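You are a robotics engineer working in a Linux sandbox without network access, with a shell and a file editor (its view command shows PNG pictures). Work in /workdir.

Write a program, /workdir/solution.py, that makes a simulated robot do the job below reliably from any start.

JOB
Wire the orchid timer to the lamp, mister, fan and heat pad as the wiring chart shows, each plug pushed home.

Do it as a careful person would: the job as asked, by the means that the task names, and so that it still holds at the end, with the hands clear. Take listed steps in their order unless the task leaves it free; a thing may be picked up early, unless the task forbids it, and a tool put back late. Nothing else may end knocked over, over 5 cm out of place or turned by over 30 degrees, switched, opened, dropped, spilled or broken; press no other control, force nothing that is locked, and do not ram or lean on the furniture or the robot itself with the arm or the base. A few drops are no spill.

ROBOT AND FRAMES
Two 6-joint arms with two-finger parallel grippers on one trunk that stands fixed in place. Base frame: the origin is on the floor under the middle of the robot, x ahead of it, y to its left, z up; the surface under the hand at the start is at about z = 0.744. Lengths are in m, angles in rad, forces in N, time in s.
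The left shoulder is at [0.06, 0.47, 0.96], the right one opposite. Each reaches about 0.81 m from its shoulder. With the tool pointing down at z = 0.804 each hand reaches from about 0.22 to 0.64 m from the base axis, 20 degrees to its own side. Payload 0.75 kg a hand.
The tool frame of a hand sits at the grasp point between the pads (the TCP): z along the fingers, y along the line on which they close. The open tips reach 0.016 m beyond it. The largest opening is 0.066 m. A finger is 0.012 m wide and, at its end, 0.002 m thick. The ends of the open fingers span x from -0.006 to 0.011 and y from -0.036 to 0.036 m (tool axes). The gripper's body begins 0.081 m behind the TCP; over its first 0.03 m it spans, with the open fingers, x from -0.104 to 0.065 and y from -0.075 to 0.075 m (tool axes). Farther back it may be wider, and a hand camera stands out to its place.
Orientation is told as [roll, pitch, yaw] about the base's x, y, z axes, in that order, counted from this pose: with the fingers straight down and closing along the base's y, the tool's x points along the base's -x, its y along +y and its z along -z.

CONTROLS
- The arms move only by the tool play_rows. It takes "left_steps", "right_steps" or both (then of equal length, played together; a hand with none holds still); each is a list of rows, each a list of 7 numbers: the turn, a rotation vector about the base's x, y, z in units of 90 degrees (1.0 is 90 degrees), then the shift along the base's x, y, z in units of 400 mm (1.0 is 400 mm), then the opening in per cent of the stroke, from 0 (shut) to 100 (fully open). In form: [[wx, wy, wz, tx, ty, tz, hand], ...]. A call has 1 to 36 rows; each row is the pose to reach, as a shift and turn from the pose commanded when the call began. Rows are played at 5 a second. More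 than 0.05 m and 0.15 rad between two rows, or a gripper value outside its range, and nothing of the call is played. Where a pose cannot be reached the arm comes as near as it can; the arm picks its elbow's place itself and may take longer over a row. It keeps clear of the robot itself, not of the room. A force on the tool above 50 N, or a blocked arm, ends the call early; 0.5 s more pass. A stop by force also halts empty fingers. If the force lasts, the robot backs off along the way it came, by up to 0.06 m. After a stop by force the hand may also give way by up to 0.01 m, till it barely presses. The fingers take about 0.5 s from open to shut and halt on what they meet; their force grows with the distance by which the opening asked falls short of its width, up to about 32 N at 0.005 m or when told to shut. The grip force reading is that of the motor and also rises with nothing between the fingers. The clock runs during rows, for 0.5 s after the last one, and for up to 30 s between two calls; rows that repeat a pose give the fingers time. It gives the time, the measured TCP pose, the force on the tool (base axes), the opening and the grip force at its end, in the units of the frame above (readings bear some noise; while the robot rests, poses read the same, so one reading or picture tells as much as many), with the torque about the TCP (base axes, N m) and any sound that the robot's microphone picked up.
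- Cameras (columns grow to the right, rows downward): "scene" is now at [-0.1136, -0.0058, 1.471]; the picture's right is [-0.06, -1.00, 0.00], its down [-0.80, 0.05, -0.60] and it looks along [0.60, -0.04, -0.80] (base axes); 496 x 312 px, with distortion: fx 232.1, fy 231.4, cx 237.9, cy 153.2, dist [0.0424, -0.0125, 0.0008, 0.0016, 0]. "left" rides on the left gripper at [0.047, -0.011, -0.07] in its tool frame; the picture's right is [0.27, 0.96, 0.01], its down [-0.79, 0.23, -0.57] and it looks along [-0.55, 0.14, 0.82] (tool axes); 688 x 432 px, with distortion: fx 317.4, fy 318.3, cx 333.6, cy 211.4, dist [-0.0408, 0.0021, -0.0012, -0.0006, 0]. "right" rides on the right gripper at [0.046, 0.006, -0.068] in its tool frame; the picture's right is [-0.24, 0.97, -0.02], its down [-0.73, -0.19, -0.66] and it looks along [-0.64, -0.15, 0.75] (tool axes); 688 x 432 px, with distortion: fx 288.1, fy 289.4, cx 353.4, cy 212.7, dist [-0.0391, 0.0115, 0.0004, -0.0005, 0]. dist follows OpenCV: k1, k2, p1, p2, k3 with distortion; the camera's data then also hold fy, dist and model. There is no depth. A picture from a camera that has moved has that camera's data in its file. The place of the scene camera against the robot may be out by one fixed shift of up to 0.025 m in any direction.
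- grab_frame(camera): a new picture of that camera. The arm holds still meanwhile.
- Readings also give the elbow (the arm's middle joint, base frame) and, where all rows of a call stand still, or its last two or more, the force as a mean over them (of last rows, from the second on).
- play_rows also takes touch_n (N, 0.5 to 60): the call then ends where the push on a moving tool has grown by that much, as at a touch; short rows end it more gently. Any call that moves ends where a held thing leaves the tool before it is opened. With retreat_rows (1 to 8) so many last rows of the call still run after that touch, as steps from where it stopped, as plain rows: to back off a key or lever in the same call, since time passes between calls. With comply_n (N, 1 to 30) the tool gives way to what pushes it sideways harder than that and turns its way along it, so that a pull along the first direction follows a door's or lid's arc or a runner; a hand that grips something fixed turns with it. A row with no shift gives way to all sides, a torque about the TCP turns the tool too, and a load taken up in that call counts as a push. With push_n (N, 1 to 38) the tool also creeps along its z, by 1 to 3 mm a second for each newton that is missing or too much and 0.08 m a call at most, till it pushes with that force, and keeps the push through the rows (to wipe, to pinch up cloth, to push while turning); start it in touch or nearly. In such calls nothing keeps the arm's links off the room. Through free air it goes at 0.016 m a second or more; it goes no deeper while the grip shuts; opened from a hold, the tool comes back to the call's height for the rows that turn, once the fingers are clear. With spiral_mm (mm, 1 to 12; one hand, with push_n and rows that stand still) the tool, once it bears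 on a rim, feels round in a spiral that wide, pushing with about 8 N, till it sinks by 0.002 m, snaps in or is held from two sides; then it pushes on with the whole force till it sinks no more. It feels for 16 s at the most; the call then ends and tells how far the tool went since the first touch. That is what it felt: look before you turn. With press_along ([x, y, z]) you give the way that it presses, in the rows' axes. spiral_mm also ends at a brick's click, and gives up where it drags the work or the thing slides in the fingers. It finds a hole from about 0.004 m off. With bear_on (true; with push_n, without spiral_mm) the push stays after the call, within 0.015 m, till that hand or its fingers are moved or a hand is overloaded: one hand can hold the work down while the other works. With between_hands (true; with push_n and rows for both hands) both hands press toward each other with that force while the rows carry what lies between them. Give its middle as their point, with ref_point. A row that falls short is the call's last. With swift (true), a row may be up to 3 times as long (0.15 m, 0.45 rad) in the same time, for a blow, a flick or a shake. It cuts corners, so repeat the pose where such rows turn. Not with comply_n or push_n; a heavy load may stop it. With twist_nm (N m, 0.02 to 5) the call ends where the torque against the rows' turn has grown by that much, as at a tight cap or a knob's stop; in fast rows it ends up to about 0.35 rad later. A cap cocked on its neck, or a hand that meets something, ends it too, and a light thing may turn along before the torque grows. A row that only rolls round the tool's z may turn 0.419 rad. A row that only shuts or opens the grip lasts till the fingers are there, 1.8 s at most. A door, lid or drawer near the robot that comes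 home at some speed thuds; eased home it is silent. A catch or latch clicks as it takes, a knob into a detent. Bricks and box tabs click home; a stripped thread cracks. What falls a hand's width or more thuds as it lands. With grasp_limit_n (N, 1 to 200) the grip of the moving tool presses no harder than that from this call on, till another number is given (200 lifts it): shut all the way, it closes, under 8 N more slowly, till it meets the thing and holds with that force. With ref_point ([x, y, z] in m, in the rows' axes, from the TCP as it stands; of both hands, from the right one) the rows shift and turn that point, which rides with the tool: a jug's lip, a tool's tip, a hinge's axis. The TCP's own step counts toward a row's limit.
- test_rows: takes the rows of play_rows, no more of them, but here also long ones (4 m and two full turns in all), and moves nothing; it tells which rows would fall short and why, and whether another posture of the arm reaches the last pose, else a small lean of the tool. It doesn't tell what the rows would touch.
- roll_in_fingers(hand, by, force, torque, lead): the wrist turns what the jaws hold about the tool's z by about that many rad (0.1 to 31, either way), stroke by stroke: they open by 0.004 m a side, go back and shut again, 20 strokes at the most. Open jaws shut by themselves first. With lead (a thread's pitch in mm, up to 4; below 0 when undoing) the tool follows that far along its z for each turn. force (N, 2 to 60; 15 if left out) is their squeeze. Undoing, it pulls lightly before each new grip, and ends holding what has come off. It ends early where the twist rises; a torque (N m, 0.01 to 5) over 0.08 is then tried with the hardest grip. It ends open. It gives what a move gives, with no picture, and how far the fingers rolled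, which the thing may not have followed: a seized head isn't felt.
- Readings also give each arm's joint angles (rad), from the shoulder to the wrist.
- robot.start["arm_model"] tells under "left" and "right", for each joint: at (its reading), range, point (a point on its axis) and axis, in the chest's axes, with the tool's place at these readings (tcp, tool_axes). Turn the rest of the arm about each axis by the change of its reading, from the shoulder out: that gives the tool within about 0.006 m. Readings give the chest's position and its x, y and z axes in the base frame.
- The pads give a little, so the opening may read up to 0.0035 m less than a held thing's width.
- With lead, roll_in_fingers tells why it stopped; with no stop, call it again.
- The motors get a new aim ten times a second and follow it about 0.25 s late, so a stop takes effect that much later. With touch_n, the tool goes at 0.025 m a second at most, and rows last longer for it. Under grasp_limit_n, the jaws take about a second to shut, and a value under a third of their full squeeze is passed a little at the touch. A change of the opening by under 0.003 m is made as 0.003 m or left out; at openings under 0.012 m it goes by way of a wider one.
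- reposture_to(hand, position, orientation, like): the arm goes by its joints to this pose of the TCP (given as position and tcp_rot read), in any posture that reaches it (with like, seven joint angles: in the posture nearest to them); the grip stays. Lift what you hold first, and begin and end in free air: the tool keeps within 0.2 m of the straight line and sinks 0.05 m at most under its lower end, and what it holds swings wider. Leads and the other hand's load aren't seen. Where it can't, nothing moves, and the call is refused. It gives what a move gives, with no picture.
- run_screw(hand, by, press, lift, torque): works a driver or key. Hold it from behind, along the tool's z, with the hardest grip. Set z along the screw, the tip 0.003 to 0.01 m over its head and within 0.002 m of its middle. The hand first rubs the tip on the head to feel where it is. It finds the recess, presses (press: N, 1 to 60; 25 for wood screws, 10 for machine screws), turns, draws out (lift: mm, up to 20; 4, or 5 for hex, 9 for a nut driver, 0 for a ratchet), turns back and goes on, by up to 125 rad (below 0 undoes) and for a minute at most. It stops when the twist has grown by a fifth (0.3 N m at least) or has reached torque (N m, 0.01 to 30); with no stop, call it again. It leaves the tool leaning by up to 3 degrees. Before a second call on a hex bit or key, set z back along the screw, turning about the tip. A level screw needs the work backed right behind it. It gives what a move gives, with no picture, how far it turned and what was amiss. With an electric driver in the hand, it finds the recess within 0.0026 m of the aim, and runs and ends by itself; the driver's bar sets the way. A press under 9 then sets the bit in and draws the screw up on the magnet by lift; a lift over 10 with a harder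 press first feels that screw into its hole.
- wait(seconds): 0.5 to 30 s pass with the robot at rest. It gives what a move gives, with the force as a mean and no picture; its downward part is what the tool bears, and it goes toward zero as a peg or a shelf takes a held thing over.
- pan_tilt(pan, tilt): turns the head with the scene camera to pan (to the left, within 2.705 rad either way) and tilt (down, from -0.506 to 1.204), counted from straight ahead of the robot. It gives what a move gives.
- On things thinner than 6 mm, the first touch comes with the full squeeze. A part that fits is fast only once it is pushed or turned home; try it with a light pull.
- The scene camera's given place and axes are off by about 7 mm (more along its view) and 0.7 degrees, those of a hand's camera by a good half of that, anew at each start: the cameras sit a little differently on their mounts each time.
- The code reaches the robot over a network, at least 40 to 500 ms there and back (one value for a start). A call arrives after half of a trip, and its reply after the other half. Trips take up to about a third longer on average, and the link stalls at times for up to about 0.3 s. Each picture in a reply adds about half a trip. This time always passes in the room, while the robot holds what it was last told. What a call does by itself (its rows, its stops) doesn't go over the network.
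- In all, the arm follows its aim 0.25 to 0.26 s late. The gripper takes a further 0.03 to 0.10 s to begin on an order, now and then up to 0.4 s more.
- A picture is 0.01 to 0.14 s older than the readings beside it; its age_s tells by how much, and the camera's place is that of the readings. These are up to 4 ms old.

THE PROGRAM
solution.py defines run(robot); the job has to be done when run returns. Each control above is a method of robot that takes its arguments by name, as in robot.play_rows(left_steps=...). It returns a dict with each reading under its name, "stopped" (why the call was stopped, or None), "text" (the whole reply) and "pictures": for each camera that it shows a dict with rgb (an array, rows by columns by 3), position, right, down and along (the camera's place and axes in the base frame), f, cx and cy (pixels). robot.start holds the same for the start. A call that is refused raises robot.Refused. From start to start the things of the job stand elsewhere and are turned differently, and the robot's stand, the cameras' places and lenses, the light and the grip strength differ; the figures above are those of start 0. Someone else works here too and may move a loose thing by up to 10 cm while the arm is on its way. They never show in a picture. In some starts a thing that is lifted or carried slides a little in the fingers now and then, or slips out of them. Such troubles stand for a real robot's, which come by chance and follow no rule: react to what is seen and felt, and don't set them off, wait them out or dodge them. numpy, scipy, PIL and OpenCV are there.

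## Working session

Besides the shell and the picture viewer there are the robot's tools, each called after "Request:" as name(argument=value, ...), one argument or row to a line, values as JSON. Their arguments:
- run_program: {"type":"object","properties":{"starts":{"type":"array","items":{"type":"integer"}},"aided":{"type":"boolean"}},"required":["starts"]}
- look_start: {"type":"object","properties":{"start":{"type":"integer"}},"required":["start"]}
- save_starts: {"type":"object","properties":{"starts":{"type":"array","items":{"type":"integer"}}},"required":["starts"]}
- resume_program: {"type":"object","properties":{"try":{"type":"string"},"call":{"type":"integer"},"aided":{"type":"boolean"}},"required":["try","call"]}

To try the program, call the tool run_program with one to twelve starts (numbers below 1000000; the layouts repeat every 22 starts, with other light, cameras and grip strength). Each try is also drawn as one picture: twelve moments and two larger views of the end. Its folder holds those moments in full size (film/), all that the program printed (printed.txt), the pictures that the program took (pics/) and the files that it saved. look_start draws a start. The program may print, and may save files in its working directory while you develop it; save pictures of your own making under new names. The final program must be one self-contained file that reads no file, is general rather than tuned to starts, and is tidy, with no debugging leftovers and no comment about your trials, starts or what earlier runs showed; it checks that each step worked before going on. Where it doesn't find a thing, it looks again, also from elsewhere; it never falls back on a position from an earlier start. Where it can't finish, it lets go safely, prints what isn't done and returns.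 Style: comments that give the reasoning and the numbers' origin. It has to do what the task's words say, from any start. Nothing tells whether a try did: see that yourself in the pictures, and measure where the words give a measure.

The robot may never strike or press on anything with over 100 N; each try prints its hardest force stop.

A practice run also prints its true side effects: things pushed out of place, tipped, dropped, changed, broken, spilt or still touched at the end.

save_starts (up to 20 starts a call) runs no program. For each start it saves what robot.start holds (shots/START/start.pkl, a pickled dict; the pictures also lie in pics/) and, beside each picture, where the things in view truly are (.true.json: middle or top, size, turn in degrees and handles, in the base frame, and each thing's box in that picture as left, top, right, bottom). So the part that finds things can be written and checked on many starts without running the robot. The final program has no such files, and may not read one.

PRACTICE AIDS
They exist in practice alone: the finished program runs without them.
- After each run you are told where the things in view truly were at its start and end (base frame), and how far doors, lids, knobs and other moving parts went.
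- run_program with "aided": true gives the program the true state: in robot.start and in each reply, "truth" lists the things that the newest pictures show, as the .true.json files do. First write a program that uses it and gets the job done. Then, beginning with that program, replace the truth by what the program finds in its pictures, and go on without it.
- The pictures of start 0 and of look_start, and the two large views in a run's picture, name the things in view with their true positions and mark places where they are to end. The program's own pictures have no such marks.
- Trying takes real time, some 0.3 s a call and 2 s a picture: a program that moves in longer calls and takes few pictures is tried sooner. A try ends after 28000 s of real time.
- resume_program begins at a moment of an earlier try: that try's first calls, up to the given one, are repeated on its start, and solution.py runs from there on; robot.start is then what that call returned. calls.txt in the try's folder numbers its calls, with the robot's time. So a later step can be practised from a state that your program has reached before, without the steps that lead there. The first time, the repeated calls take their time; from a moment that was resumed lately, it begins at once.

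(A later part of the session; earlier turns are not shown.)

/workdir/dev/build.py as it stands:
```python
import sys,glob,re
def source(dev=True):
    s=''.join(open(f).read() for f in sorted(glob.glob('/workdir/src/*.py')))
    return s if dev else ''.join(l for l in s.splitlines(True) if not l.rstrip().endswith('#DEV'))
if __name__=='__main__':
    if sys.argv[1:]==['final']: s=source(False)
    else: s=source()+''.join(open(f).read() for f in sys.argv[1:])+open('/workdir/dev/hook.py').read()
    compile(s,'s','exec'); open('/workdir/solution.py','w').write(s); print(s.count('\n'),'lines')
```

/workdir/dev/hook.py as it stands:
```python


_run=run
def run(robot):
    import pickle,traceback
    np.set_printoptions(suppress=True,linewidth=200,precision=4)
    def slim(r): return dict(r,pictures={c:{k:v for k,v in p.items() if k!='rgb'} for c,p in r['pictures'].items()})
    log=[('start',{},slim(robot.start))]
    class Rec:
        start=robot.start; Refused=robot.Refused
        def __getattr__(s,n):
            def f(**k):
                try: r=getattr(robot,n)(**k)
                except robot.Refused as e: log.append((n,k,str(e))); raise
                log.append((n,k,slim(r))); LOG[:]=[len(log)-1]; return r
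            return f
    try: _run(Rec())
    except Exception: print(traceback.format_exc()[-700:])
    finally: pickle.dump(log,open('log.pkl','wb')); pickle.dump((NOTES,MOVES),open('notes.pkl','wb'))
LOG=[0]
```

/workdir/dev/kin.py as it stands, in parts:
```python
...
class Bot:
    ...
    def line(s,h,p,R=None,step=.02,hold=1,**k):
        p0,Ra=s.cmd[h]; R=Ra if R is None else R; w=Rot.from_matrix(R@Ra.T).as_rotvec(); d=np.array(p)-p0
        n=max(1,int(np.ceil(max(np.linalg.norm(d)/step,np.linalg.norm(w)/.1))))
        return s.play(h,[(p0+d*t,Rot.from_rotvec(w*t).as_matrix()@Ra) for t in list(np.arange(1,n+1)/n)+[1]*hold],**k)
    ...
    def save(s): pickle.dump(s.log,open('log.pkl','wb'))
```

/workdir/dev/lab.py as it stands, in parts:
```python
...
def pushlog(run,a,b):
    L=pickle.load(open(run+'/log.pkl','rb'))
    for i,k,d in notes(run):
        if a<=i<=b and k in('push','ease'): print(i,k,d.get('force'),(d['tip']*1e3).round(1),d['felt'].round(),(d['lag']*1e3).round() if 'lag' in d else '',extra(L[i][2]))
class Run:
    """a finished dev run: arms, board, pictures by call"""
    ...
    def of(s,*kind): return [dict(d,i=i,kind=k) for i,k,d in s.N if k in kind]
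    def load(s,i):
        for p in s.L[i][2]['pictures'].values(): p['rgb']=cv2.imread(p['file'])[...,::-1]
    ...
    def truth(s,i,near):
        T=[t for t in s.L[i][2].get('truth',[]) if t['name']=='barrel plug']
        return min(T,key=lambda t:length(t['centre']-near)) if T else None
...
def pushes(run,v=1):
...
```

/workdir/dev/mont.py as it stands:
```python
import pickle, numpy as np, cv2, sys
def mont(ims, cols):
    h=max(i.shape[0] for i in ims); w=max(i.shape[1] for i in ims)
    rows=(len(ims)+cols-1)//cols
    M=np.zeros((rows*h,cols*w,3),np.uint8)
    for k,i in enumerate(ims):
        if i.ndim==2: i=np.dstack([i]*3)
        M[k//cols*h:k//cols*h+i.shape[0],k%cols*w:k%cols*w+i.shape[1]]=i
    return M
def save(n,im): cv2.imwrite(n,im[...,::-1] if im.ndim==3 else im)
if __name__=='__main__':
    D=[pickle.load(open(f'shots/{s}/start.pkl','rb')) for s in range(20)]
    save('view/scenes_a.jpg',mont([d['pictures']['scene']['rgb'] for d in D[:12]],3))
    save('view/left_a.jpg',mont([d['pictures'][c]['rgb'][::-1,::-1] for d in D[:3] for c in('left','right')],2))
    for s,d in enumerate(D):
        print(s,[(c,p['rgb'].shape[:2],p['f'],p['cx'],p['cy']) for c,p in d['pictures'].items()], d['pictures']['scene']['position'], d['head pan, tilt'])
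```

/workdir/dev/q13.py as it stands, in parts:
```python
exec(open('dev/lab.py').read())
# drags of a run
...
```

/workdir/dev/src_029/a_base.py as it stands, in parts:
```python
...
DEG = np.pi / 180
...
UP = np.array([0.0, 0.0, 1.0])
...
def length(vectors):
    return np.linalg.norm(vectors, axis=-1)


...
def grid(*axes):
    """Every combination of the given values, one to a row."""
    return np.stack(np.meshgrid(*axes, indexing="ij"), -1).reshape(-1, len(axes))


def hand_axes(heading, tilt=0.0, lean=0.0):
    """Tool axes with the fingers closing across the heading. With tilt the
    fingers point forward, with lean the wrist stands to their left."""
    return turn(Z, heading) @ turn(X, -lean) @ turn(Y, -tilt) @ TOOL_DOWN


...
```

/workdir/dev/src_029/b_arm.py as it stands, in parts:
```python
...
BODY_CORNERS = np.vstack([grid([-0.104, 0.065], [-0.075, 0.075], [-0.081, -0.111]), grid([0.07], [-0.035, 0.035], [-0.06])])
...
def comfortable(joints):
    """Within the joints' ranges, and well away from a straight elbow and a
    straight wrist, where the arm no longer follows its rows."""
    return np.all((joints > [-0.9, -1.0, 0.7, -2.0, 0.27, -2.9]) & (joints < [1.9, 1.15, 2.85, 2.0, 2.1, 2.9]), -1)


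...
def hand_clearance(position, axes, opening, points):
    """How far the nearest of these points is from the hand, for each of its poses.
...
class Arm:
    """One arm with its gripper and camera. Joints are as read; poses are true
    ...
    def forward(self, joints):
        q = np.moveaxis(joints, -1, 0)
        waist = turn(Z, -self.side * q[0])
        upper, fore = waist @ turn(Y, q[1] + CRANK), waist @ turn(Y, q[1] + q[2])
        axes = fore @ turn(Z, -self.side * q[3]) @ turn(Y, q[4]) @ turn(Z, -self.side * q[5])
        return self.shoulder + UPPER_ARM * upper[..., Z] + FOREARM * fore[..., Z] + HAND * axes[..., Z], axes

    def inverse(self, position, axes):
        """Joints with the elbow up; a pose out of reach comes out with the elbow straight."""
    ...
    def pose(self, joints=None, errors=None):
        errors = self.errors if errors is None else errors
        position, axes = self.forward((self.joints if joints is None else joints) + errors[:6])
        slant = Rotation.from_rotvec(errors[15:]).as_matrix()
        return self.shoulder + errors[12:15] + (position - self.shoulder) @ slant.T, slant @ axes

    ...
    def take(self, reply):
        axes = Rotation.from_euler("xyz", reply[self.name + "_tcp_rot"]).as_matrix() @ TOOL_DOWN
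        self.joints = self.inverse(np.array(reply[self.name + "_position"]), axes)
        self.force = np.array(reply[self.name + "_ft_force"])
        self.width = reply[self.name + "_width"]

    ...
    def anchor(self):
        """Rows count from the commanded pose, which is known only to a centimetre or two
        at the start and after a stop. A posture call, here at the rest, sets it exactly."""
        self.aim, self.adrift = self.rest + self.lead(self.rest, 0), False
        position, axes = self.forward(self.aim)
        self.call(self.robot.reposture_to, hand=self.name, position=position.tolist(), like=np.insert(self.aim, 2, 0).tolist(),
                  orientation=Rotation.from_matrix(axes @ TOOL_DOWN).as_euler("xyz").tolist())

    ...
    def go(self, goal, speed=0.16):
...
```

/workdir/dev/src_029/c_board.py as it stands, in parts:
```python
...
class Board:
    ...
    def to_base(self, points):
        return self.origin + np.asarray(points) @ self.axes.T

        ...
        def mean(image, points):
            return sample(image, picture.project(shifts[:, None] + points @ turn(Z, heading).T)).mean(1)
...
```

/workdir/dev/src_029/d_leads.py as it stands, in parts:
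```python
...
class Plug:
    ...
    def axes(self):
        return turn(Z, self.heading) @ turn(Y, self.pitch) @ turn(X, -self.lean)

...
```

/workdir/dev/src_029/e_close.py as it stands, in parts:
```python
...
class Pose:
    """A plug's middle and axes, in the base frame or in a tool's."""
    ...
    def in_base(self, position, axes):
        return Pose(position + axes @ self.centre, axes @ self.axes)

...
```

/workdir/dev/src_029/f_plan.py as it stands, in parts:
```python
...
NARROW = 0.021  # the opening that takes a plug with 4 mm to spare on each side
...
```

Request:
run_program(
  starts=[53],
  aided=true,
)

```text
start 53: the program ran to its end; ended at 8 s after 5 calls; force stops 0; side effects: none; picture: runs/030_start53/film.png
truly, at the start (base frame, m): black lead middle [0.258, 0.297, 0.741]; barrel plug middle [0.336, 0.311, 0.741], turned 77.0 degrees; barrel plug middle [0.386, 0.34, 0.743], turned 97.0 degrees; black lead middle [0.254, 0.087, 0.737]; barrel plug middle [0.358, 0.08, 0.741], turned 44.0 degrees; barrel plug middle [0.35, -0.014, 0.741], turned 59.0 degrees; black lead middle [0.304, -0.102, 0.737]; barrel plug middle [0.404, -0.03, 0.741], turned 107.0 degrees; barrel plug middle [0.427, -0.106, 0.741], turned 107.0 degrees; black lead middle [0.41, -0.357, 0.737]; barrel plug middle [0.38, -0.249, 0.741], turned -168.0 degrees; barrel plug middle [0.429, -0.236, 0.741], turned -158.0 degrees; perch middle [0.3, 0.477, 0.753], turned -82.0 degrees
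truly, at the end (base frame, m): black lead middle [0.258, 0.297, 0.741]; barrel plug middle [0.336, 0.311, 0.741], turned 77.0 degrees; barrel plug middle [0.386, 0.34, 0.743], turned 97.0 degrees; black lead middle [0.254, 0.087, 0.737]; barrel plug middle [0.358, 0.08, 0.741], turned 44.0 degrees; barrel plug middle [0.35, -0.014, 0.741], turned 59.0 degrees; black lead middle [0.304, -0.102, 0.737]; barrel plug middle [0.404, -0.03, 0.741], turned 107.0 degrees; barrel plug middle [0.427, -0.106, 0.741], turned 107.0 degrees; black lead middle [0.41, -0.357, 0.737]; barrel plug middle [0.38, -0.249, 0.741], turned -168.0 degrees; barrel plug middle [0.429, -0.236, 0.741], turned -158.0 degrees; perch middle [0.3, 0.477, 0.753], turned -82.0 degrees; perch middle [0.292, 0.53, 0.753], turned -82.0 degrees; perch middle [0.285, 0.583, 0.753], turned -82.0 degrees; perch block middle [0.302, 0.559, 0.744], turned -82.0 degrees
ol turned by [-0.035, 0.262, 0.035] rad about the base axes)", 'truth': [{'name': 'black lead', 'centre': [0.258, 0.297, 0.741], 'corners': [[0.18, 0.279, 0.736], [0.21, 0.244, 0.737], [0.366, 0.338, 0.746], [0.366, 0.338, 0.746]], 'top_z': 0.75}, {'name': 'barrel plug', 'centre': [0.336, 0.311, 0.741], 'size': [0.014, 0.014, 0.046], 'yaw': 77.0, 'tilt': 90, 'foot_top_z': [0.734, 0.748]}, {'name': 'barrel plug', 'centre': [0.386, 0.34, 0.743], 'size': [0.014, 0.014, 0.046], 'yaw': 97.0, 'tilt': 82, 'foot_top_z': [0.733, 0.753]}, {'name': 'black lead', 'centre': [0.254, 0.087, 0.737], 'corners': [[0.182, 0.088, 0.736], [0.332, -0.003, 0.741], [0.343, 0.096, 0.741], [0.204, 0.143, 0.736]], 'top_z': 0.741}, {'name': 'barrel plug', 'centre': [0.358, 0.08, 0.741], 'size': [0.014, 0.014, 0.046], 'yaw': 44.0, 'tilt': 90, 'foot_top_z': [0.734, 0.748]},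 {'name': 'barrel plug', 'centre': [0.35, -0.014, 0.741], 'size': [0.014, 0.014, 0.046], 'yaw': 59.0, 'tilt': 90, 'foot_top_z': [0.734, 0.748]}, {'name': 'black lead', 'centre': [0.304, -0.102, 0.737], 'corners': [[0.229, -0.097, 0.736], [0.241, -0.146, 0.736], [0.407, -0.113, 0.741], [0.384, -0.036, 0.741]], 'top_z': 0.741}, {'name': 'barrel plug', 'centre': [0.404, -0.03, 0.741], 'size': [0.014, 0.014, 0.046], 'yaw': 107.0, 'tilt': 90, 'foot_top_z': [0.734, 0.748]}, {'name': 'barrel plug', 'centre': [0.427, -0.106, 0.741], 'size': [0.014, 0.014, 0.046], 'yaw': 107.0, 'tilt': 90, 'foot_top_z': [0.734, 0.748]}, {'name': 'black lead', 'centre': [0.41, -0.357, 0.737], 'corners': [[0.38, -0.429, 0.736], [0.431, -0.429, 0.736], [0.437, -0.256, 0.741], [0.384, -0.27, 0.741]], 'top_z': 0.741}, {'name': 'barrel plug', 'centre': [0.38, -0.249, 0.741], 'size': [0.014, 0.014, 0.046], 'yaw': -168.0, 'tilt': 90, 'foot_top_z': [0.734, 0.748]}, {'name': 'barrel plug', 'centre': [0.429, -0.236, 0.741], 'size': [0.014, 0.014, 0.046], 'yaw': -158.0, 'tilt': 90, 'foot_top_z': [0.734, 0.748]}, {'name': 'perch', 'centre': [0.3, 0.477, 0.753], 'size': [0.033, 0.04, 0.031], 'yaw': -82.0, 'tilt': 2, 'foot_top_z': [0.737, 0.769]}, {'name': 'perch', 'centre': [0.292, 0.53, 0.753], 'size': [0.033, 0.04, 0.031], 'yaw': -82.0, 'tilt': 2, 'foot_top_z': [0.737, 0.769]}, {'name': 'perch', 'centre': [0.285, 0.583, 0.753], 'size': [0.033, 0.04, 0.031], 'yaw': -82.0, 'tilt': 2, 'foot_top_z': [0.737, 0.769]}, {'name': 'perch block', 'centre': [0.302, 0.559, 0.744], 'size': [0.201, 0.038, 0.02], 'yaw': -82.0, 'tilt': 0, 'foot_top_z': [0.734, 0.754]}]}
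```

```bash
cd /workdir && python3 - <<'E'
import pickle
L=pickle.load(open('runs/030_start53/log.pkl','rb'))
for n,k,r in L[-2:]: print({a:b for a,b in r.items() if a not in('truth','pictures')})
for j in L[0][2]['arm_model']['left']['joints'] if 'joints' in L[0][2]['arm_model']['left'] else [L[0][2]['arm_model']['left']]: print(j)
E
```

```text
{'stopped': None, 'text': "left hand would fall short: row 4, 5, 6, 7, 8, 9 (row 4: the arm would meet the robot's body; short by 0.012 m and 0.0 rad; no clear posture reaches the last pose from here; it does with the tool turned by [-0.087, 0.244, 0.035] rad about the base axes)", 'left hand would fall short': "row 4, 5, 6, 7, 8, 9 (row 4: the arm would meet the robot's body; short by 0.012 m and 0.0 rad; no clear posture reaches the last pose from here; it does with the tool turned by [-0.087, 0.244, 0.035] rad about the base axes)"}
{'stopped': None, 'text': "left hand would fall short: row 4, 5, 6, 7, 8, 9 (row 4: the arm would meet the robot's body; short by 0.02 m and 0.0 rad; no clear posture reaches the last pose from here; it does with the tool turned by [-0.035, 0.262, 0.035] rad about the base axes)", 'left hand would fall short': "row 4, 5, 6, 7, 8, 9 (row 4: the arm would meet the robot's body; short by 0.02 m and 0.0 rad; no clear posture reaches the last pose from here; it does with the tool turned by [-0.035, 0.262, 0.035] rad about the base axes)"}
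{'at': [0.87965, 0.14434, 0.0, 1.32994, -0.0007, 1.68354, 0.87581], 'range': [[-3.05433, 3.05433], [-1.81514, 1.22173], [0.0, 0.0], [0.03491, 3.10669], [-3.05433, 3.05433], [-1.8326, 2.19911], [-3.05433, 3.05433]], 'point': [[0.06, 0.47, -0.0481], [0.06, 0.47, 0.0], [0.06, 0.47, 0.0], [0.1251, 0.3913, 0.2883], [0.252, 0.2379, 0.3076], [0.3154, 0.1613, 0.3172], [0.3144, 0.1626, 0.2125]], 'axis': [[0.0, 0.0, -1.0], [0.7705, 0.6374, 0.0], [0.0, 0.0, 0.0], [0.7705, 0.6374, 0.0], [-0.6345, 0.7669, -0.0964], [0.7705, 0.6375, 0.0007], [0.0099, -0.013, 0.9999]], 'slides': [False, False, False, False, False, False, False], 'tcp': [0.3135, 0.1638, 0.1175], 'tool_axes': [[-1.0, 0.003, 0.0091], [0.0031, 0.9999, 0.0129], [-0.0091, 0.013, -0.9999]]}
```

View /workdir/runs/029_start53/film.png

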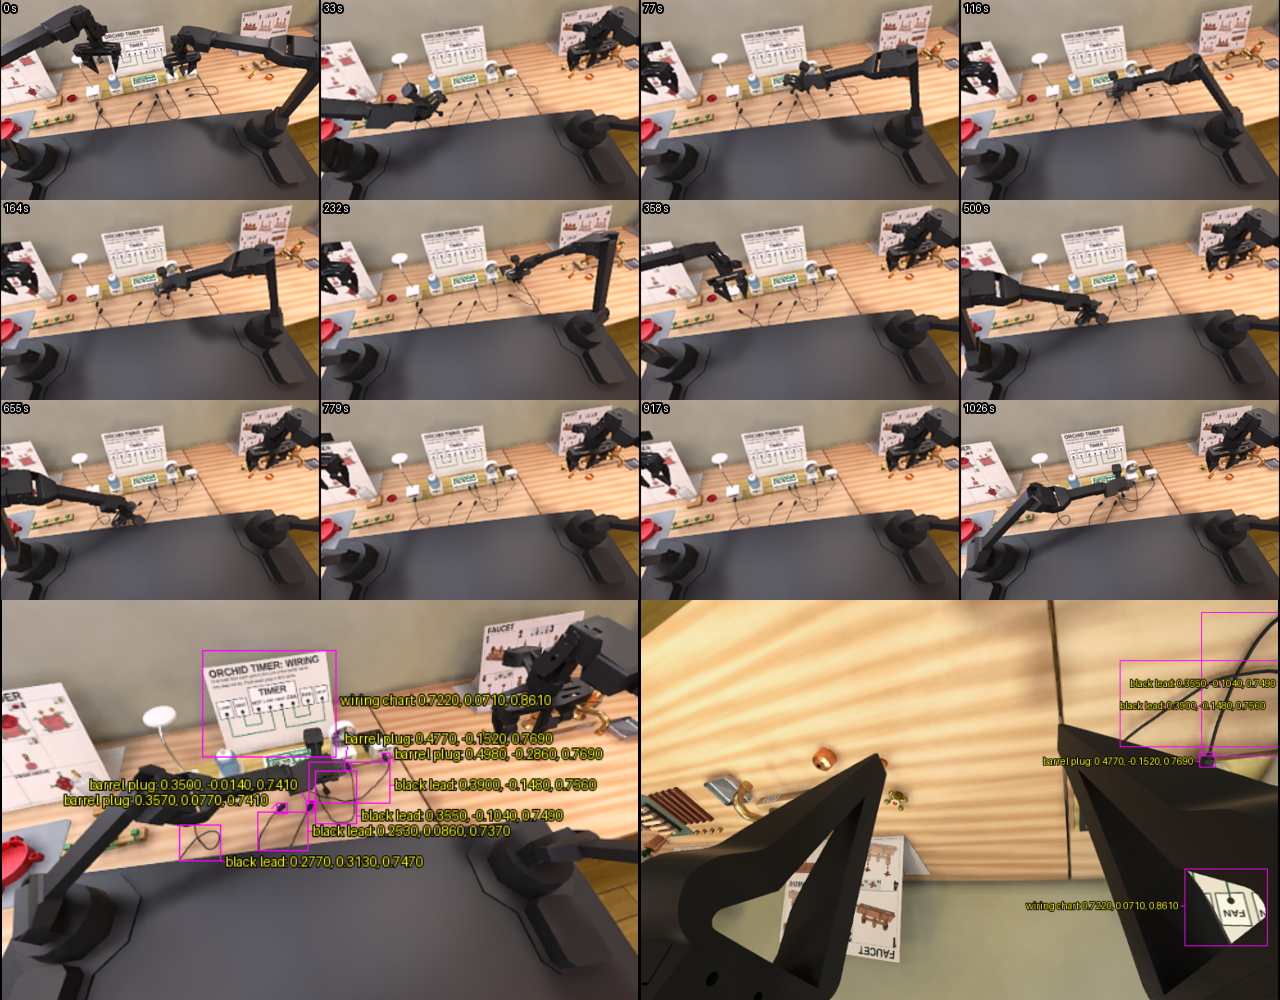

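```bash
cd /workdir && cat > dev/t9.py <<'E'

def run(robot):
    import pickle,re
    arms=[Arm(robot,n) for n in('left','right')]
    for a in arms: a.go(a.rest); a.anchor()
    out=[]; rng=np.random.default_rng(0)
    while len(out)<500:
        arm=arms[rng.random()<.25]
        p0,a0=arm.forward(arm.aim)
        p=np.array([rng.uniform(.17,.30),arm.side*rng.uniform(-.02,.5),.74]); h,t=rng.uniform(-np.pi,np.pi)*rng.choice([1,.4]),rng.uniform(-10,35)*DEG
        a=hand_axes(h,t); P=p+np.arange(.2,-.001,-.00625)[:,None]*UP
        if not comfortable(arm.inverse(P,a)).all(): continue
        rows=[np.r_[Rotation.from_matrix(a@a0.T).as_rotvec()/(np.pi/2),(q-p0)/.4,32].tolist() for q in P]
        try: text=robot.test_rows(**{arm.name+'_steps':rows})['text']
        except robot.Refused as e: text='REF '+str(e)
        out.append((arm.name,P,a,h,t,text))
    pickle.dump(out,open('out.pkl','wb'))
E
python3 dev/build.py dev/t9.py
```

```text
1840 lines
```

Request:
run_program(
  starts=[53],
  aided=true,
)

```text
start 53: the program ran to its end; ended at 40 s after 504 calls; force stops 0; side effects: none; picture: runs/031_start53/film.png
truly, at the start (base frame, m): black lead middle [0.258, 0.297, 0.741]; barrel plug middle [0.336, 0.311, 0.741], turned 77.0 degrees; barrel plug middle [0.386, 0.34, 0.743], turned 97.0 degrees; black lead middle [0.254, 0.087, 0.737]; barrel plug middle [0.358, 0.08, 0.741], turned 44.0 degrees; barrel plug middle [0.35, -0.014, 0.741], turned 59.0 degrees; black lead middle [0.304, -0.102, 0.737]; barrel plug middle [0.404, -0.03, 0.741], turned 107.0 degrees; barrel plug middle [0.427, -0.106, 0.741], turned 107.0 degrees; black lead middle [0.41, -0.357, 0.737]; barrel plug middle [0.38, -0.249, 0.741], turned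 -168.0 degrees; barrel plug middle [0.429, -0.236, 0.741], turned -158.0 degrees; perch middle [0.3, 0.477, 0.753], turned -82.0 degrees
truly, at the end (base frame, m): black lead middle [0.258, 0.297, 0.741]; barrel plug middle [0.336, 0.311, 0.741], turned 77.0 degrees; barrel plug middle [0.386, 0.34, 0.743], turned 97.0 degrees; black lead middle [0.254, 0.087, 0.737]; barrel plug middle [0.358, 0.08, 0.741], turned 44.0 degrees; barrel plug middle [0.35, -0.014, 0.741], turned 59.0 degrees; black lead middle [0.304, -0.102, 0.737]; barrel plug middle [0.404, -0.03, 0.741], turned 107.0 degrees; barrel plug middle [0.427, -0.106, 0.741], turned 107.0 degrees; black lead middle [0.41, -0.357, 0.737]; barrel plug middle [0.38, -0.249, 0.741], turned -168.0 degrees; barrel plug middle [0.429, -0.236, 0.741], turned -158.0 degrees; perch middle [0.3, 0.477, 0.753], turned -82.0 degrees; perch middle [0.292, 0.53, 0.753], turned -82.0 degrees; perch middle [0.285, 0.583, 0.753], turned -82.0 degrees; nectar bottle middle [0.438, 0.593, 0.819], turned 100.0 degrees
```

```bash
cd /workdir && cat > dev/k1.py <<'E'
exec(open('dev/lab.py').read())
import re
O=pickle.load(open('runs/031_start53/out.pkl','rb'))
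print(collections.Counter(re.sub(r'[-\d.]+,? ?','',o[5])[:90] for o in O))
D=[]
for n,P,a,h,t,text in O:
    m=re.search(r'fall short: row (\d+)',text)
    k=int(m[1])-1 if m else None
    D.append((n,P,a,h,t,k))
import matplotlib
E
sed -i '$d' dev/k1.py; cat >> dev/k1.py <<'E'
im=np.full((600,1200,3),255,np.uint8)
for n,P,a,h,t,k in D:
    p=P[-1 if k is None else k]
    for j,loc in enumerate((np.array([[.047,0,-.07]]),BODY_CORNERS[:8])):
        C=p+loc@a.T; c=C[C[:,0].argmin()]
        col=(0,160,0) if k is None else (255,0,0) if abs(c[1])<.33 else (0,0,255)
        cv2.circle(im,(int(j*600+(c[0]-.02)*2000),int((1.05-c[2])*2000)),2,col,-1)
for j in range(2):
    for x in(.1,.15,.2,.25): cv2.line(im,(int(j*600+(x-.02)*2000),0),(int(j*600+(x-.02)*2000),600),(200,200,200)); cv2.putText(im,str(x),(int(j*600+(x-.02)*2000),590),0,.4,(0,0,0))
for z in(.8,.85,.9,.95): cv2.line(im,(0,int((1.05-z)*2000)),(1200,int((1.05-z)*2000)),(200,200,200)); cv2.putText(im,str(z),(0,int((1.05-z)*2000)),0,.4,(0,0,0))
save(im) if 0 else cv2.imwrite('view/a.png',im[...,::-1])
E
python3 dev/k1.py
```

```text
Counter({'every row is in reach': 210, "left hand would fall short: row (row : the arm would meet the robot's body; short by m and": 204, "right hand would fall short: row (row : the arm would meet the robot's body; short by m an": 61, 'left hand would fall short: row (row : joint at its end (is at the shoulder); short by m a': 19, 'right hand would fall short: row (row : joint at its end (is at the shoulder); short by m ': 6})
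```

View /workdir/view/a.png

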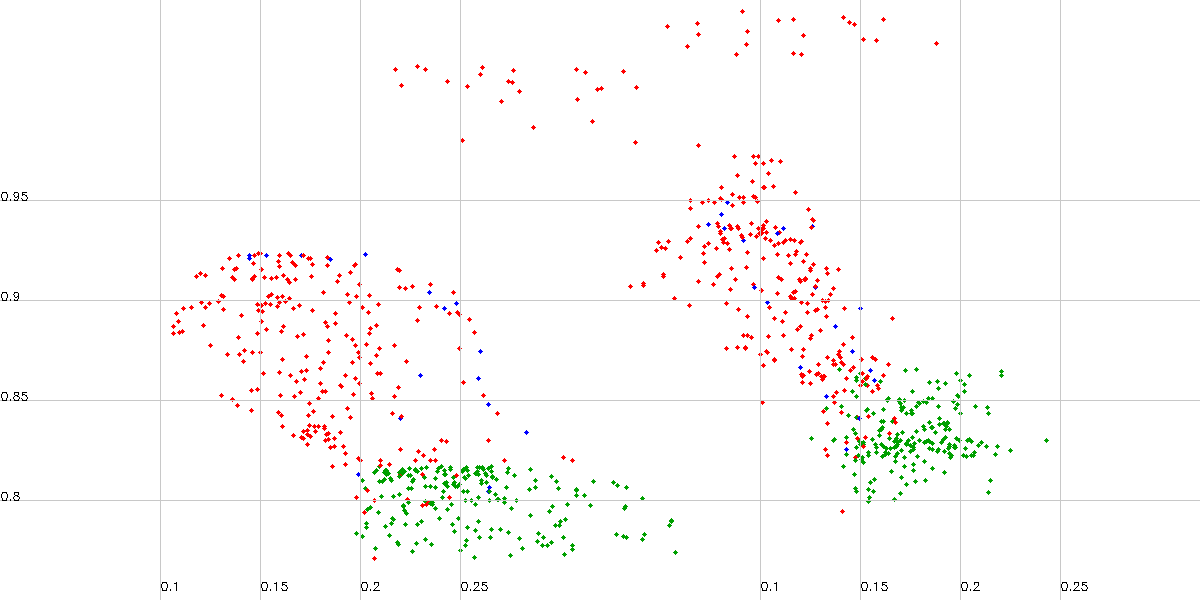

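```bash
cd /workdir && cat > dev/k2.py <<'E'
exec(open('dev/lab.py').read())
import re
O=pickle.load(open('runs/031_start53/out.pkl','rb'))
B=[];G=[]
for n,P,a,h,t,text in O:
    m=re.search(r'fall short: row (\d+)',text)
    if 'joint at' in text: continue
    if m: k=int(m[1])-1; B.append((P[k]+[0,0,.003],a,h,t))
    else: G.append((P[-1],a,h,t))
Bp,Ba,Bh,Bt=map(np.array,zip(*B)); Gp,Ga,_,_=map(np.array,zip(*G))
res=[]
for x0 in np.arange(.10,.17,.01):
  for z0 in np.arange(.78,.88,.01):
    pts=grid([x0-.04,x0-.02,x0],np.arange(-.6,.6,.01),[z0,z0-.03])
    c=hand_clearance(Bp,Ba,NARROW,pts); res.append((c.std(),x0,z0,np.percentile(c,[0,5,50,95,100])*1e3))
for r in sorted(res,key=lambda r:r[0])[:5]: print(r)
pts=grid([.14],np.arange(-.6,.6,.01),[.84])
c=hand_clearance(Bp,Ba,NARROW,pts); g=hand_clearance(Gp,Ga,NARROW,pts); low=Bp[:,2]<.8
print('now',np.percentile(c,[0,5,50,95,100])*1e3,'low',np.percentile(c[low],[0,5,50,95,100])*1e3,'good',np.percentile(g,[0,5,25,50])*1e3)
for i in np.argsort(-c)[:12]: print(Bp[i].round(3),round(Bh[i]/DEG),round(Bt[i]/DEG),round(c[i]*1e3))
E
python3 dev/k2.py
```

```text
(np.float64(0.02608435190613543), np.float64(0.16999999999999998), np.float64(0.8700000000000001), array([-42.869 , -32.0392,  -7.875 ,  62.3549, 123.7895]))
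(np.float64(0.026303849381675102), np.float64(0.15999999999999998), np.float64(0.8700000000000001), array([-37.9167, -26.8796,  -1.9464,  66.8842, 133.3856]))
(np.float64(0.02636923507757186), np.float64(0.14999999999999997), np.float64(0.8700000000000001), array([-33.3928, -20.8327,   4.4897,  73.7341, 137.6908]))
(np.float64(0.026635459782364767), np.float64(0.16999999999999998), np.float64(0.8600000000000001), array([-38.9506, -25.5124,  -4.6798,  67.9498, 126.4049]))
(np.float64(0.026652268156354724), np.float64(0.15999999999999998), np.float64(0.8600000000000001), array([-32.6128, -22.768 ,   1.0447,  73.6765, 136.001 ]))
now [-12.0246  -3.2458  20.2564  94.9018 160.4241] low [-12.0246  -3.8173  14.5075  28.1579  33.3634] good [-4.1182  9.1662 26.9154 37.7707]
[ 0.286 -0.114  0.943] -180 4 160
[0.294 0.057 0.943] 170 30 143
[ 0.294 -0.223  0.943] -162 -6 141
[0.277 0.274 0.943] 151 -5 124
[0.269 0.151 0.943] 156 29 123
[0.282 0.074 0.943] 134 -7 121
[0.248 0.065 0.943] 178 20 117
[ 0.28  -0.019  0.943] 140 5 116
[0.271 0.078 0.943] 152 5 114
[ 0.254 -0.003  0.943] 158 11 102
[ 0.237 -0.043  0.943] -135 23 102
[0.246 0.189 0.943] 141 -6 101
```

```bash
cd /workdir && sed -i "s/if 'joint at' in text: continue/if 'joint at' in text or (m and int(m[1])<4): continue/" dev/k2.py && cat >> dev/k2.py <<'E'
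print('low ones')
for i in np.argsort(-np.where(low,c,-1))[:14]: print(Bp[i].round(3),round(Bh[i]/DEG),round(Bt[i]/DEG),round(c[i]*1e3))
# box corners' least x, among those under a height
for name,P,A in(('bad',Bp[low],Ba[low]),('good',Gp,Ga)):
    x=(P[:,None]+BODY_CORNERS@A.transpose(0,2,1))[...,0].min(1); print(name,np.percentile(x,[0,5,25,50,75,95,100]))
E
python3 dev/k2.py
```

```text
(np.float64(0.009222100266698006), np.float64(0.16999999999999998), np.float64(0.81), array([-17.4423,   0.7095,  21.4626,  28.5014,  33.0455]))
(np.float64(0.00940289825557272), np.float64(0.16999999999999998), np.float64(0.8200000000000001), array([-23.1396,  -5.9002,  13.9787,  23.8578,  29.1101]))
(np.float64(0.00957304762995682), np.float64(0.16999999999999998), np.float64(0.8), array([-15.234 ,   4.6721,  27.3902,  33.9358,  37.7146]))
(np.float64(0.009744958302616454), np.float64(0.16999999999999998), np.float64(0.8300000000000001), array([-25.3478, -11.3741,   7.168 ,  20.1264,  25.1802]))
(np.float64(0.009907783197365268), np.float64(0.15999999999999998), np.float64(0.8), array([-7.793 ,  8.4175, 30.9845, 39.3406, 45.1894]))
now [-12.0246  -3.6758  18.9059  37.3747  44.4815] low [-12.0246  -3.8173  14.5075  28.1579  33.3634] good [-4.1182  9.1662 26.9154 37.7707]
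[0.211 0.373 0.849] -77 -9 44
[0.216 0.255 0.837] -98 -2 43
[ 0.216 -0.096  0.843] -79 9 41
[0.207 0.219 0.849] -78 -2 41
[0.212 0.061 0.849] 71 3 40
[0.205 0.18  0.855] -117 24 40
[0.209 0.218 0.849] -74 -1 39
[0.223 0.139 0.824] -97 2 39
[0.219 0.016 0.83 ] 59 -6 39
[0.214 0.148 0.843] -55 -3 39
[0.221 0.103 0.824] -58 -7 38
[0.218 0.055 0.83 ] -51 -7 38
low ones
[0.222 0.234 0.799] -131 22 33
[0.229 0.497 0.799] -121 19 33
[ 0.244 -0.159  0.774] 93 27 29
[0.249 0.415 0.755] -104 17 29
[0.247 0.165 0.762] 85 -1 28
[0.26  0.026 0.755] -77 21 28
[0.235 0.075 0.799] -73 -4 28
[0.238 0.491 0.774] 143 8 25
[0.24  0.115 0.762] -90 -1 25
[0.242 0.21  0.793] -64 4 24
[0.256 0.116 0.743] -5 9 24
[0.254 0.12  0.762] 74 10 23
[0.239 0.223 0.768] 88 10 22
[0.239 0.478 0.762] 111 23 22
bad [0.0915 0.1199 0.1303 0.1405 0.1512 0.1645 0.1679]
good [0.1257 0.1465 0.1609 0.1757 0.1923 0.2121 0.2361]
```

```bash
cd /workdir && sed -n '1,/^Bp,Ba/p' dev/k2.py > dev/k3.py && cat >> dev/k3.py <<'E'
def gap(v,P,A):
    x0,z0=v[:2]; S=np.array([[0,v[2],v[3]],[0,-v[2],v[3]],[v[4],0,v[5]],[v[6],0,v[7]],[0,0,v[8]]]); R=v[[9,9,10,11,12]]
    C=P[:,None]+S@A.transpose(0,2,1)
    return (np.hypot(np.maximum(C[...,0]-x0,0),np.maximum(C[...,2]-z0,0))-R).min(1)
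v0=np.array([.14,.82,.05,-.09,.06,-.08,-.07,-.1,-.02,.05,.05,.05,.04])
f=optimize.least_squares(lambda v:np.r_[gap(v,Bp,Ba),.02*(v-v0)],v0,loss='soft_l1',f_scale=.003); v=f.x; print(v)
print(np.percentile(gap(v,Bp,Ba),[0,5,50,95,99,100])*1e3,np.percentile(gap(v,Gp,Ga),[0,5,10,25,50])*1e3)
low=Bp[:,2]<.8; print(np.percentile(gap(v,Bp,Ba)[low],[0,5,50,95,100])*1e3)
for x0,z0 in((.17,.81),(.18,.81),(.19,.81),(.19,.82),(.19,.80),(.195,.815),(.185,.825),(.18,.83)):
    pts=grid([x0],np.arange(-.6,.6,.01),[z0]); c=hand_clearance(Bp,Ba,NARROW,pts); g=hand_clearance(Gp,Ga,NARROW,pts); print(x0,z0,np.percentile(c[low],[0,5,50,95,100])*1e3,'lost',(g<c[low].max()).mean())
E
python3 dev/k3.py
```

```text
[ 0.1886  0.8349  0.0352 -0.0549  0.0375 -0.0856 -0.0898 -0.1258 -0.0132  0.0265  0.0166  0.0309  0.0292]
[-21.6598 -11.0478  -0.4991   7.3675   9.6613  11.2259] [-6.0138  3.1031  8.1931 16.7206 26.5673]
[-15.5681  -7.4416  -0.8844   8.3282  11.2259]
0.17 0.81 [-17.4423  -7.462    8.4934  24.898   29.6196] lost 0.7761904761904762
0.18 0.81 [-24.8833  -9.3645   8.1978  19.892   23.1137] lost 0.7952380952380952
0.19 0.81 [-32.3242 -17.5024   5.8633  13.4646  15.9657] lost 0.8047619047619048
0.19 0.82 [-34.5325 -19.4739  -0.4068   9.825   12.1584] lost 0.719047619047619
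0.19 0.8 [-26.6269 -11.3221   9.9316  19.7965  22.7408] lost 0.8714285714285714
0.195 0.815 [-35.4043 -22.5894   0.418    9.231   12.5547] lost 0.8
0.185 0.825 [-33.6606 -20.9906  -2.8872  10.8895  13.664 ] lost 0.6761904761904762
0.18 0.83 [-32.7888 -17.5726  -5.8001  11.9076  16.1864] lost 0.6666666666666666
```

```bash
cd /workdir; cat > /tmp/a.py <<'E'
exec(open('dev/lab.py').read())
for run in ['029s%d'%s for s in(45,57,62,44,50,52)]+['019s21','019s5','019s4']:
    r=Run(run); D=[(length(r.A[m[0]].pose(m[5])[0]-r.A[m[0]].pose(m[2])[0]),m[7]) for m in r.M if m[7]>8]
    print(run,(np.percentile([d[0] for d in D],[50,90,99,100])*1e3).round(1),[d[1] for d in D if d[0]>.007][:12])
r,out=pushes('029s63')
print(r.b.origin,r.b.heading,r.b.scale)
c=out[2]; pushlog('runs/029_start63',c['i'],c['i']+26)
E
python3 /tmp/a.py | cut -c1-230
```

```text
029s45 [ 1.3  2.1  4.2 10.9] [292, 293]
029s57 [1.  1.7 2.4 3.6] []
029s62 [1.5 2.4 3.  3.3] []
029s44 [1.1 1.9 2.9 4. ] []
029s50 [1.5 2.7 5.8 6.9] []
029s52 [1.3 2.3 3.9 4.2] []
019s21 [ 1.1  2.1  3.  33.5] [189]
019s5 [1.2 2.3 4.4 6.1] []
019s4 [1.5 2.7 4.  7.5] [183]
029s63 92 r 4 18/0 chk [ 0.4  0.1 -0.3] 0.92 hunt 11 8.1 8.2 8.4 7.9 7.9 7.7 7.7 7.5 7.5 7.3 7.1 -38.6 F -16 [ 6. 10. -5.] [40.4  5.8] lag1 -5 ease 7.8 stopped in row 2 (right hand): the force on the tool passed its limit at 50 N 
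029s63 149 r 7 25/15 chk [ 0.4  0.2 -0.4] 0.99 hunt 2 -0.3 3.0 3.9 5.8 6.4 6.4 7.2 7.4 8.6 12.1 F 28 [-30.  -4.  -3.] [-0.2 -0.4] lag1 -31 ease 12.0
029s63 189 r 4 17/0 chk [ 0.4 -0.  -0.3] 0.81 hunt 5 4.1 4.2 4.1 4.2 4.6 4.7 4.7 4.6 4.7 4.2 2.0 -5.7 F -4 [-5. -6. -1.] [20.9 22.4] lag1 0 ease 4.2 stopped in row 2 (right hand): the force on the tool passed its limit at 50 N (th
029s63 240 r 4 23/0 chk [ 1.2  0.2 -0.7] 0.99 hunt 11 8.1 8.3 9.0 8.9 8.6 8.5 8.5 8.6 8.2 8.3 8.2 8.2 -35.1 F -16 [ 2.  6. -5.] [35.5  3.5] lag1 3 ease 8.7 stopped in row 2 (right hand): the force on the tool passed its limit at 5
029s63 301 r 4 23/0 chk [ 0.9  0.2 -0.4] 0.92 hunt 2 -1.9 2.7 2.9 4.5 7.2 8.0 9.1 10.8 F 22 [-17. -13. -17.] [ 0.4 -1.6] lag1 -27 ease 11.0
029s63 339 r 6 23/15 chk [ 1.2  0.2 -0.2] 0.91 hunt 2 -1.4 2.4 3.8 6.2 7.2 7.6 10.1 12.0 F 22 [-30.  -9.  -3.] [-0.5 -1.1] lag1 -66 ease 11.7
029s63 386 l 0 23/15 chk [-1.   0.6  1.5] 0.91 hunt 3 1.5 3.9 6.3 8.4 10.6 F 13 [-34.   8.  10.] [-0.2 -0.3] lag1 -41 ease 10.3
029s63 428 r 3 22/0 chk [ 0.4  0.2 -0. ] 0.94 hunt 17 9.0 9.0 9.1 9.1 8.5 8.6 8.4 8.4 8.4 7.9 8.0 7.8 8.2 F -28 [ 1.  1. -4.] [-0.8  2. ] lag1 0 ease 9.6 stopped in row 2 (right hand): the force on the tool passed its limit at 50 
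029s63 494 r 3 22/0 chk [ 1.3  0.2 -1.2] 0.97 hunt 11 8.4 8.5 8.5 8.6 8.3 8.4 8.3 8.3 8.2 8.2 8.0 8.0 -42.7 F -16 [ 7. 13. -4.] [40.5  8.4] lag1 -5 ease 8.3 stopped in row 2 (right hand): the force on the tool passed its limit at 
029s63 559 r 3 17/0 chk [ 0.8  0.2 -0.8] 0.95 hunt 12 8.0 7.4 7.3 7.3 7.3 7.2 7.1 7.1 6.5 -46.9 F -18 [ 9. 15. -4.] [40.6  8.5] lag1 3 ease 8.0 stopped in row 2 (right hand): the force on the tool passed its limit at 50 N (the rea
029s63 622 r 3 17/0 chk [0.  0.1 0.1] 0.97 hunt 10 7.6 8.0 7.7 7.6 7.5 7.5 7.4 7.5 7.3 -45.6 F -14 [ 8. 14. -5.] [42.6 10.9] lag1 -14 ease 7.7 stopped in row 2 (right hand): the force on the tool passed its limit at 50 N (the read
029s63 686 r 3 20/0 chk [ 0.5  0.2 -0.7] 0.97 hunt 8 7.4 8.2 8.0 8.0 7.9 7.9 7.7 7.7 -22.0 F -10 [ 8. 12. -6.] [20.7 -1.6] lag1 13 ease 8.1
029s63 742 r 3 15/0 chk [ 0.6  0.2 -0.4] 0.96 hunt 2 -1.5 2.6 3.2 6.4 6.8 7.2 9.2 11.2 F 22 [-30. -23.  -9.] [ 0.2 -2.2] lag1 -76 ease 12.0
029s63 780 r 5 25/0 chk [ 0.5  0.2 -2.9] 0.89 hunt 5 4.2 4.2 4.2 4.3 4.4 4.3 4.6 4.9 4.9 5.0 3.9 2.9 -0.7 F -4 [-4. -4. -2.] [13.5 16.2] lag1 1 ease 4.8 stopped in row 2 (right hand): the force on the tool passed its limit at 50 N
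029s63 835 r 5 27/0 chk [0.7 0.  1.4] 0.83 hunt 3 0.7 3.7 5.8 6.0 5.9 6.0 7.2 9.0 11.3 F 25 [-28. -10.  -5.] [ 0.1 -1. ] lag1 -97 ease 11.5
029s63 967 l 2 25/30 chk [-0.7  0.8  0.5] 0.95 hunt 3 1.3 3.0 3.5 3.9 5.6 7.2 7.9 10.1 F 22 [-31.  17.  -1.] [-0.9 -0.3] lag1 -73 ease 10.0
029s63 1010 l 1 31/0 chk [-0.4  0.6  0.1] 0.79 hunt 3 1.7 2.9 4.8 5.8 8.9 F 13 [-24.   7.   4.] [-0.7  0.1] lag1 -70 ease 8.9
[ 0.5297 -0.1196  0.7697] -0.1466415092702121 1.0330346135781605
192 push 0 [-1.4 -0.1  0.1] [-6. -8.  2.] [ -3.  -6. -16.  -1.  -7.  -1.] []
193 push 1 [ 3.1 -0.8  0.5] [ -9. -10.   3.] [ -3.  -9. -13.   1.  -4.   0.] []
194 push 7 [ 4.  -0.2 -1.3] [-13.  -8.   2.] [-40. -11. -22. -14.  -3.  -2.] []
195 push 10 [ 4.1 -0.1 -1.3] [-20. -11.   1.] [-58. -13. -28. -23.  -6.   0.] []
196 push 13 [ 4.2  0.  -1.4] [-19.  -6.   0.] [-75. -19. -29. -31. -16.   4.] []
197 push 16 [ 4.1  0.1 -1.5] [-21.  -4. -10.] [-89. -48. -31. -36. -25.  -3.] []
198 push 19 [ 4.2  0.2 -1.5] [-14.   4. -10.] [-80. -57. -28. -39. -31.  -5.] []
199 push 22 [ 4.6  0.4 -1.4] [-21.  -8.  -9.] [-56. -64. -40. -37. -41. -19.] []
200 push 25 [ 4.7  0.9 -1.4] [-23. -16. -10.] [-33. -69. -61. -35. -49. -33.] []
201 push 28 [ 4.7  1.1 -1.3] [-32. -28. -13.] [-35. -72. -66. -38. -47. -34.] []
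202 push 31 [ 4.6  1.2 -1.3] [-29. -22. -12.] [-40. -74. -70. -42. -52. -33.] []
203 push 34 [ 4.7  0.7 -1.3] [1. 1. 1.] [0. 0. 0. 0. 0. 0.] ['stopped in row 2 (right hand): the force on the tool passed its limit at 50 N (the readings are from after the stop); the commanded pose is now the measured one']
205 ease None [ 4.2  0.7 -0.8] [-3. -3. -6.]  []
206 push 0 [ 4.2  0.7 -0.8] [ 11.  14. -13.] [  1. -51.   3.  -7.  -7.  -4.] []
207 push -2 [ 2.   9.  13.1] [-0.  1. -5.] [  0. -22.  -4.   1.   3.   4.] []
208 push -4 [-5.7 20.9 22.4] [-5. -6. -1.] [  0.   2. -15.  10.  13.  -2.] []
```

```bash
cd /workdir && cat > /tmp/a.py <<'E'
exec(open('dev/lab.py').read())
r,out=pushes('029s63',0)
for k in (3,8,12):
    c=out[k]; a=r.A[c['arm']]; h=Pose(c['check'][-1]['centre'],c['check'][-1]['axes']); print('--',c['i'],c['port'])
    for p in c['push']:
        if p['force']<0: break
        a.take(r.L[p['i']][2]); ax=r.b.axes.T@h.in_base(*a.pose()).axes
        print(p['force'],(p['tip']*1e3).round(1),p['felt'].round(),p['steer'][1:].round(1),'yaw/pitch',(ax[1:,0]/DEG).round(1),'M',np.round(np.array(r.L[p['i']][2][c['arm']+'_moment'])@r.b.axes,2),r.L[p['i']][2][c['arm']+'_finger_force'])
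    for d in r.of('check','in'):
        if c['i']<=d['i']<c['i']+30:
            t=r.truth(d['call'],r.b.to_base(r.b.ports[c['port']])); print(d['kind'],t['centre'],t['yaw']-90-r.b.heading/DEG,t['tilt'],t['foot_top_z'])
print([t for t in r.L[r.of('home')[-4]['call']][2]['truth'] if t['name']=='barrel plug'][:2])
E
python3 /tmp/a.py | cut -c1-330
```

```text
-- 240 4
0 [-1.8  0.6 -0.1] [-7. -9.  2.] [ 0.2 -0. ] yaw/pitch [-0.1 -0.1] M [ 0.17 -0.13  0.12] 33.2
1 [ 2.5 -2.1  0.3] [-7. -8.  1.] [ 0. -0.] yaw/pitch [-0.4 -0. ] M [ 0.21 -0.05  0.03] 33.9
7 [ 3.9 -0.7 -0.8] [-15. -11.   2.] [ 0.6 -0.2] yaw/pitch [-0.3 -0.3] M [ 0.13 -0.08  0.1 ] 32.5
10 [ 6.9  0.  -1.7] [-14.  -4.  -1.] [0.8 0.2] yaw/pitch [-0.2 -0.2] M [-0.19  0.27 -0.08] 33.4
13 [ 7.2  0.1 -1.9] [-21. -10.  -0.] [0.8 1.1] yaw/pitch [ 0.  -0.3] M [0.14 0.09 0.11] 32.9
16 [ 8.  -0.1 -1.9] [-23.  -9.  -2.] [0.8 2. ] yaw/pitch [ 0.  -0.4] M [0.14 0.14 0.14] 33.0
19 [ 8.3  0.3 -1.8] [-19.  -7. -14.] [0.8 3. ] yaw/pitch [-0.  -0.2] M [-0.36  0.4  -0.06] 33.0
22 [ 8.3  0.4 -1.9] [-19. -14. -14.] [0.8 3.9] yaw/pitch [-0.  -0.2] M [-0.28  0.55 -0.26] 32.7
25 [ 8.3  0.4 -1.8] [-24. -20. -15.] [0.6 4. ] yaw/pitch [-0.1 -0.2] M [-0.11  0.44 -0.21] 33.1
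28 [ 8.1  0.6 -1.9] [-31. -28. -14.] [0.5 4. ] yaw/pitch [-0.1 -0.2] M [-0.2   0.41 -0.25] 33.0
31 [ 8.3  0.8 -1.8] [-30. -25. -14.] [0.3 4. ] yaw/pitch [-0.1 -0.2] M [-0.46  0.53 -0.36] 33.0
34 [ 9.   0.8 -1.5] [-32. -25. -16.] [0.1 4. ] yaw/pitch [-0.3 -0.1] M [-0.24  0.75 -0.52] 32.2
37 [ 8.9  0.3 -1.4] [-1. -0.  4.] [-0.1  4. ] yaw/pitch [-0.6 -0.1] M [ 0.04 -0.13 -0.04] 33.0
0 [ 8.6  0.3 -1.3] [  9.  10. -15.] [-0.1  4. ] yaw/pitch [-0.4 -0.1] M [ 0.05  0.01 -0.04] 32.5
check [0.488, -0.13, 0.769] 0.40193958261169094 92 [0.762, 0.777]
in [0.507, -0.133, 0.768] -1.598060417388309 88 [0.76, 0.776]
-- 494 3
0 [-1.8  0.8 -0.4] [ -7. -10.   1.] [ 0.1 -0.5] yaw/pitch [-0.  -0.1] M [ 0.16 -0.17  0.14] 33.2
1 [ 2.6 -1.3  0.6] [ -9. -10.   2.] [-0.1 -0.3] yaw/pitch [-0.3 -0. ] M [ 0.25 -0.04  0.04] 33.3
7 [ 4.6 -0.4 -1. ] [-14. -11.   3.] [ 0.3 -0.6] yaw/pitch [-0.  -0.2] M [ 0.04 -0.02  0.03] 32.8
10 [ 6.2 -0.  -1.9] [-16.  -8.   0.] [ 0.4 -0.1] yaw/pitch [ 0.2 -0.2] M [-0.05  0.38 -0.07] 32.9
13 [ 6.9  0.  -1.8] [ -7.   9. -10.] [0.4 0.9] yaw/pitch [-0.2 -0.1] M [-0.28  0.36 -0.07] 33.2
16 [ 7.2 -0.1 -1.7] [-22. -12.  -7.] [0.4 1.8] yaw/pitch [-0.  -0.1] M [0.17 0.31 0.  ] 33.2
19 [ 7.7  0.3 -1.9] [-27. -17.  -4.] [0.4 2.6] yaw/pitch [-0.  -0.1] M [0.1  0.25 0.02] 33.1
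22 [ 7.7  0.4 -2. ] [-22. -18. -12.] [0.3 3.6] yaw/pitch [-0.  -0.1] M [-0.31  0.42 -0.24] 33.0
25 [ 8.2  0.9 -1.4] [-27. -23. -16.] [0.2 4. ] yaw/pitch [-0.4 -0.2] M [-0.15  0.33 -0.22] 33.2
28 [ 8.4  1.1 -1.3] [-19. -11. -12.] [-0.  4.] yaw/pitch [-0.6 -0.2] M [-0.35  0.8  -0.56] 33.1
31 [ 8.5  1.3 -1.2] [-30. -23. -13.] [-0.4  4. ] yaw/pitch [-0.7 -0.2] M [-0.31  0.81 -0.6 ] 33.6
34 [ 8.5  1.5 -1. ] [-33. -26. -14.] [-0.8  4. ] yaw/pitch [-0.6 -0.2] M [-0.21  0.79 -0.6 ] 33.1
37 [ 8.6  0.2 -1. ] [-2. -3.  3.] [-1.2  4. ] yaw/pitch [-0.9 -0.2] M [ 0.16 -0.18 -0.02] 32.8
0 [ 8.3  0.1 -0.8] [ 12.  17. -13.] [-1.2  4. ] yaw/pitch [-0.2  0.1] M [-0.14  0.28 -0.19] 32.9
check [0.493, -0.09, 0.769] -0.5980604173883091 93 [0.761, 0.777]
in [0.512, -0.094, 0.768] -2.598060417388309 87 [0.76, 0.776]
-- 742 3
0 [-1.5  0.7 -0.5] [ -8. -11.   1.] [ 0.2 -0.1] yaw/pitch [-0.1 -0.1] M [ 0.15 -0.17  0.06] 32.9
1 [ 2.6 -2.1 -0. ] [ 1.  3. -2.] [0.  0.1] yaw/pitch [-0.2 -0.3] M [-0.09  0.02 -0.01] 33.4
7 [ 3.2 -0.9 -0.2] [-16. -12.   2.] [0.7 0.2] yaw/pitch [-0.1 -0.1] M [-0.05  0.18 -0.07] 33.0
10 [ 6.4 -0.2 -2.4] [-14.  -7.  -2.] [0.9 0.3] yaw/pitch [-0.3 -0.1] M [-0.26  0.28 -0.09] 33.0
13 [ 6.8 -0.1 -2.3] [-23. -13.  -2.] [1.  1.5] yaw/pitch [ 0.1 -0.2] M [0.15 0.15 0.04] 32.7
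16 [ 7.2 -0.  -2.2] [-16.  -1. -10.] [1.  2.6] yaw/pitch [ 0.  -0.4] M [-0.28  0.44  0.02] 32.9
19 [ 9.2  0.3 -2.3] [ -1.  12. -12.] [1.  3.7] yaw/pitch [-0.4  0.1] M [-0.15  0.52 -0.3 ] 33.6
22 [11.2  0.2 -2.2] [-30. -23.  -9.] [0.9 4. ] yaw/pitch [0. 0.] M [ 0.06  0.25 -0.05] 32.7
check [0.492, -0.091, 0.77] 0.40193958261169094 92 [0.762, 0.777]
[{'name': 'barrel plug', 'centre': [0.538, 0.069, 0.767], 'size': [0.014, 0.014, 0.047], 'yaw': 81.0, 'tilt': 91, 'foot_top_z': [0.76, 0.774]}, {'name': 'barrel plug', 'centre': [0.521, -0.056, 0.767], 'size': [0.014, 0.014, 0.047], 'yaw': 80.0, 'tilt': 91, 'foot_top_z': [0.757, 0.777]}]
```

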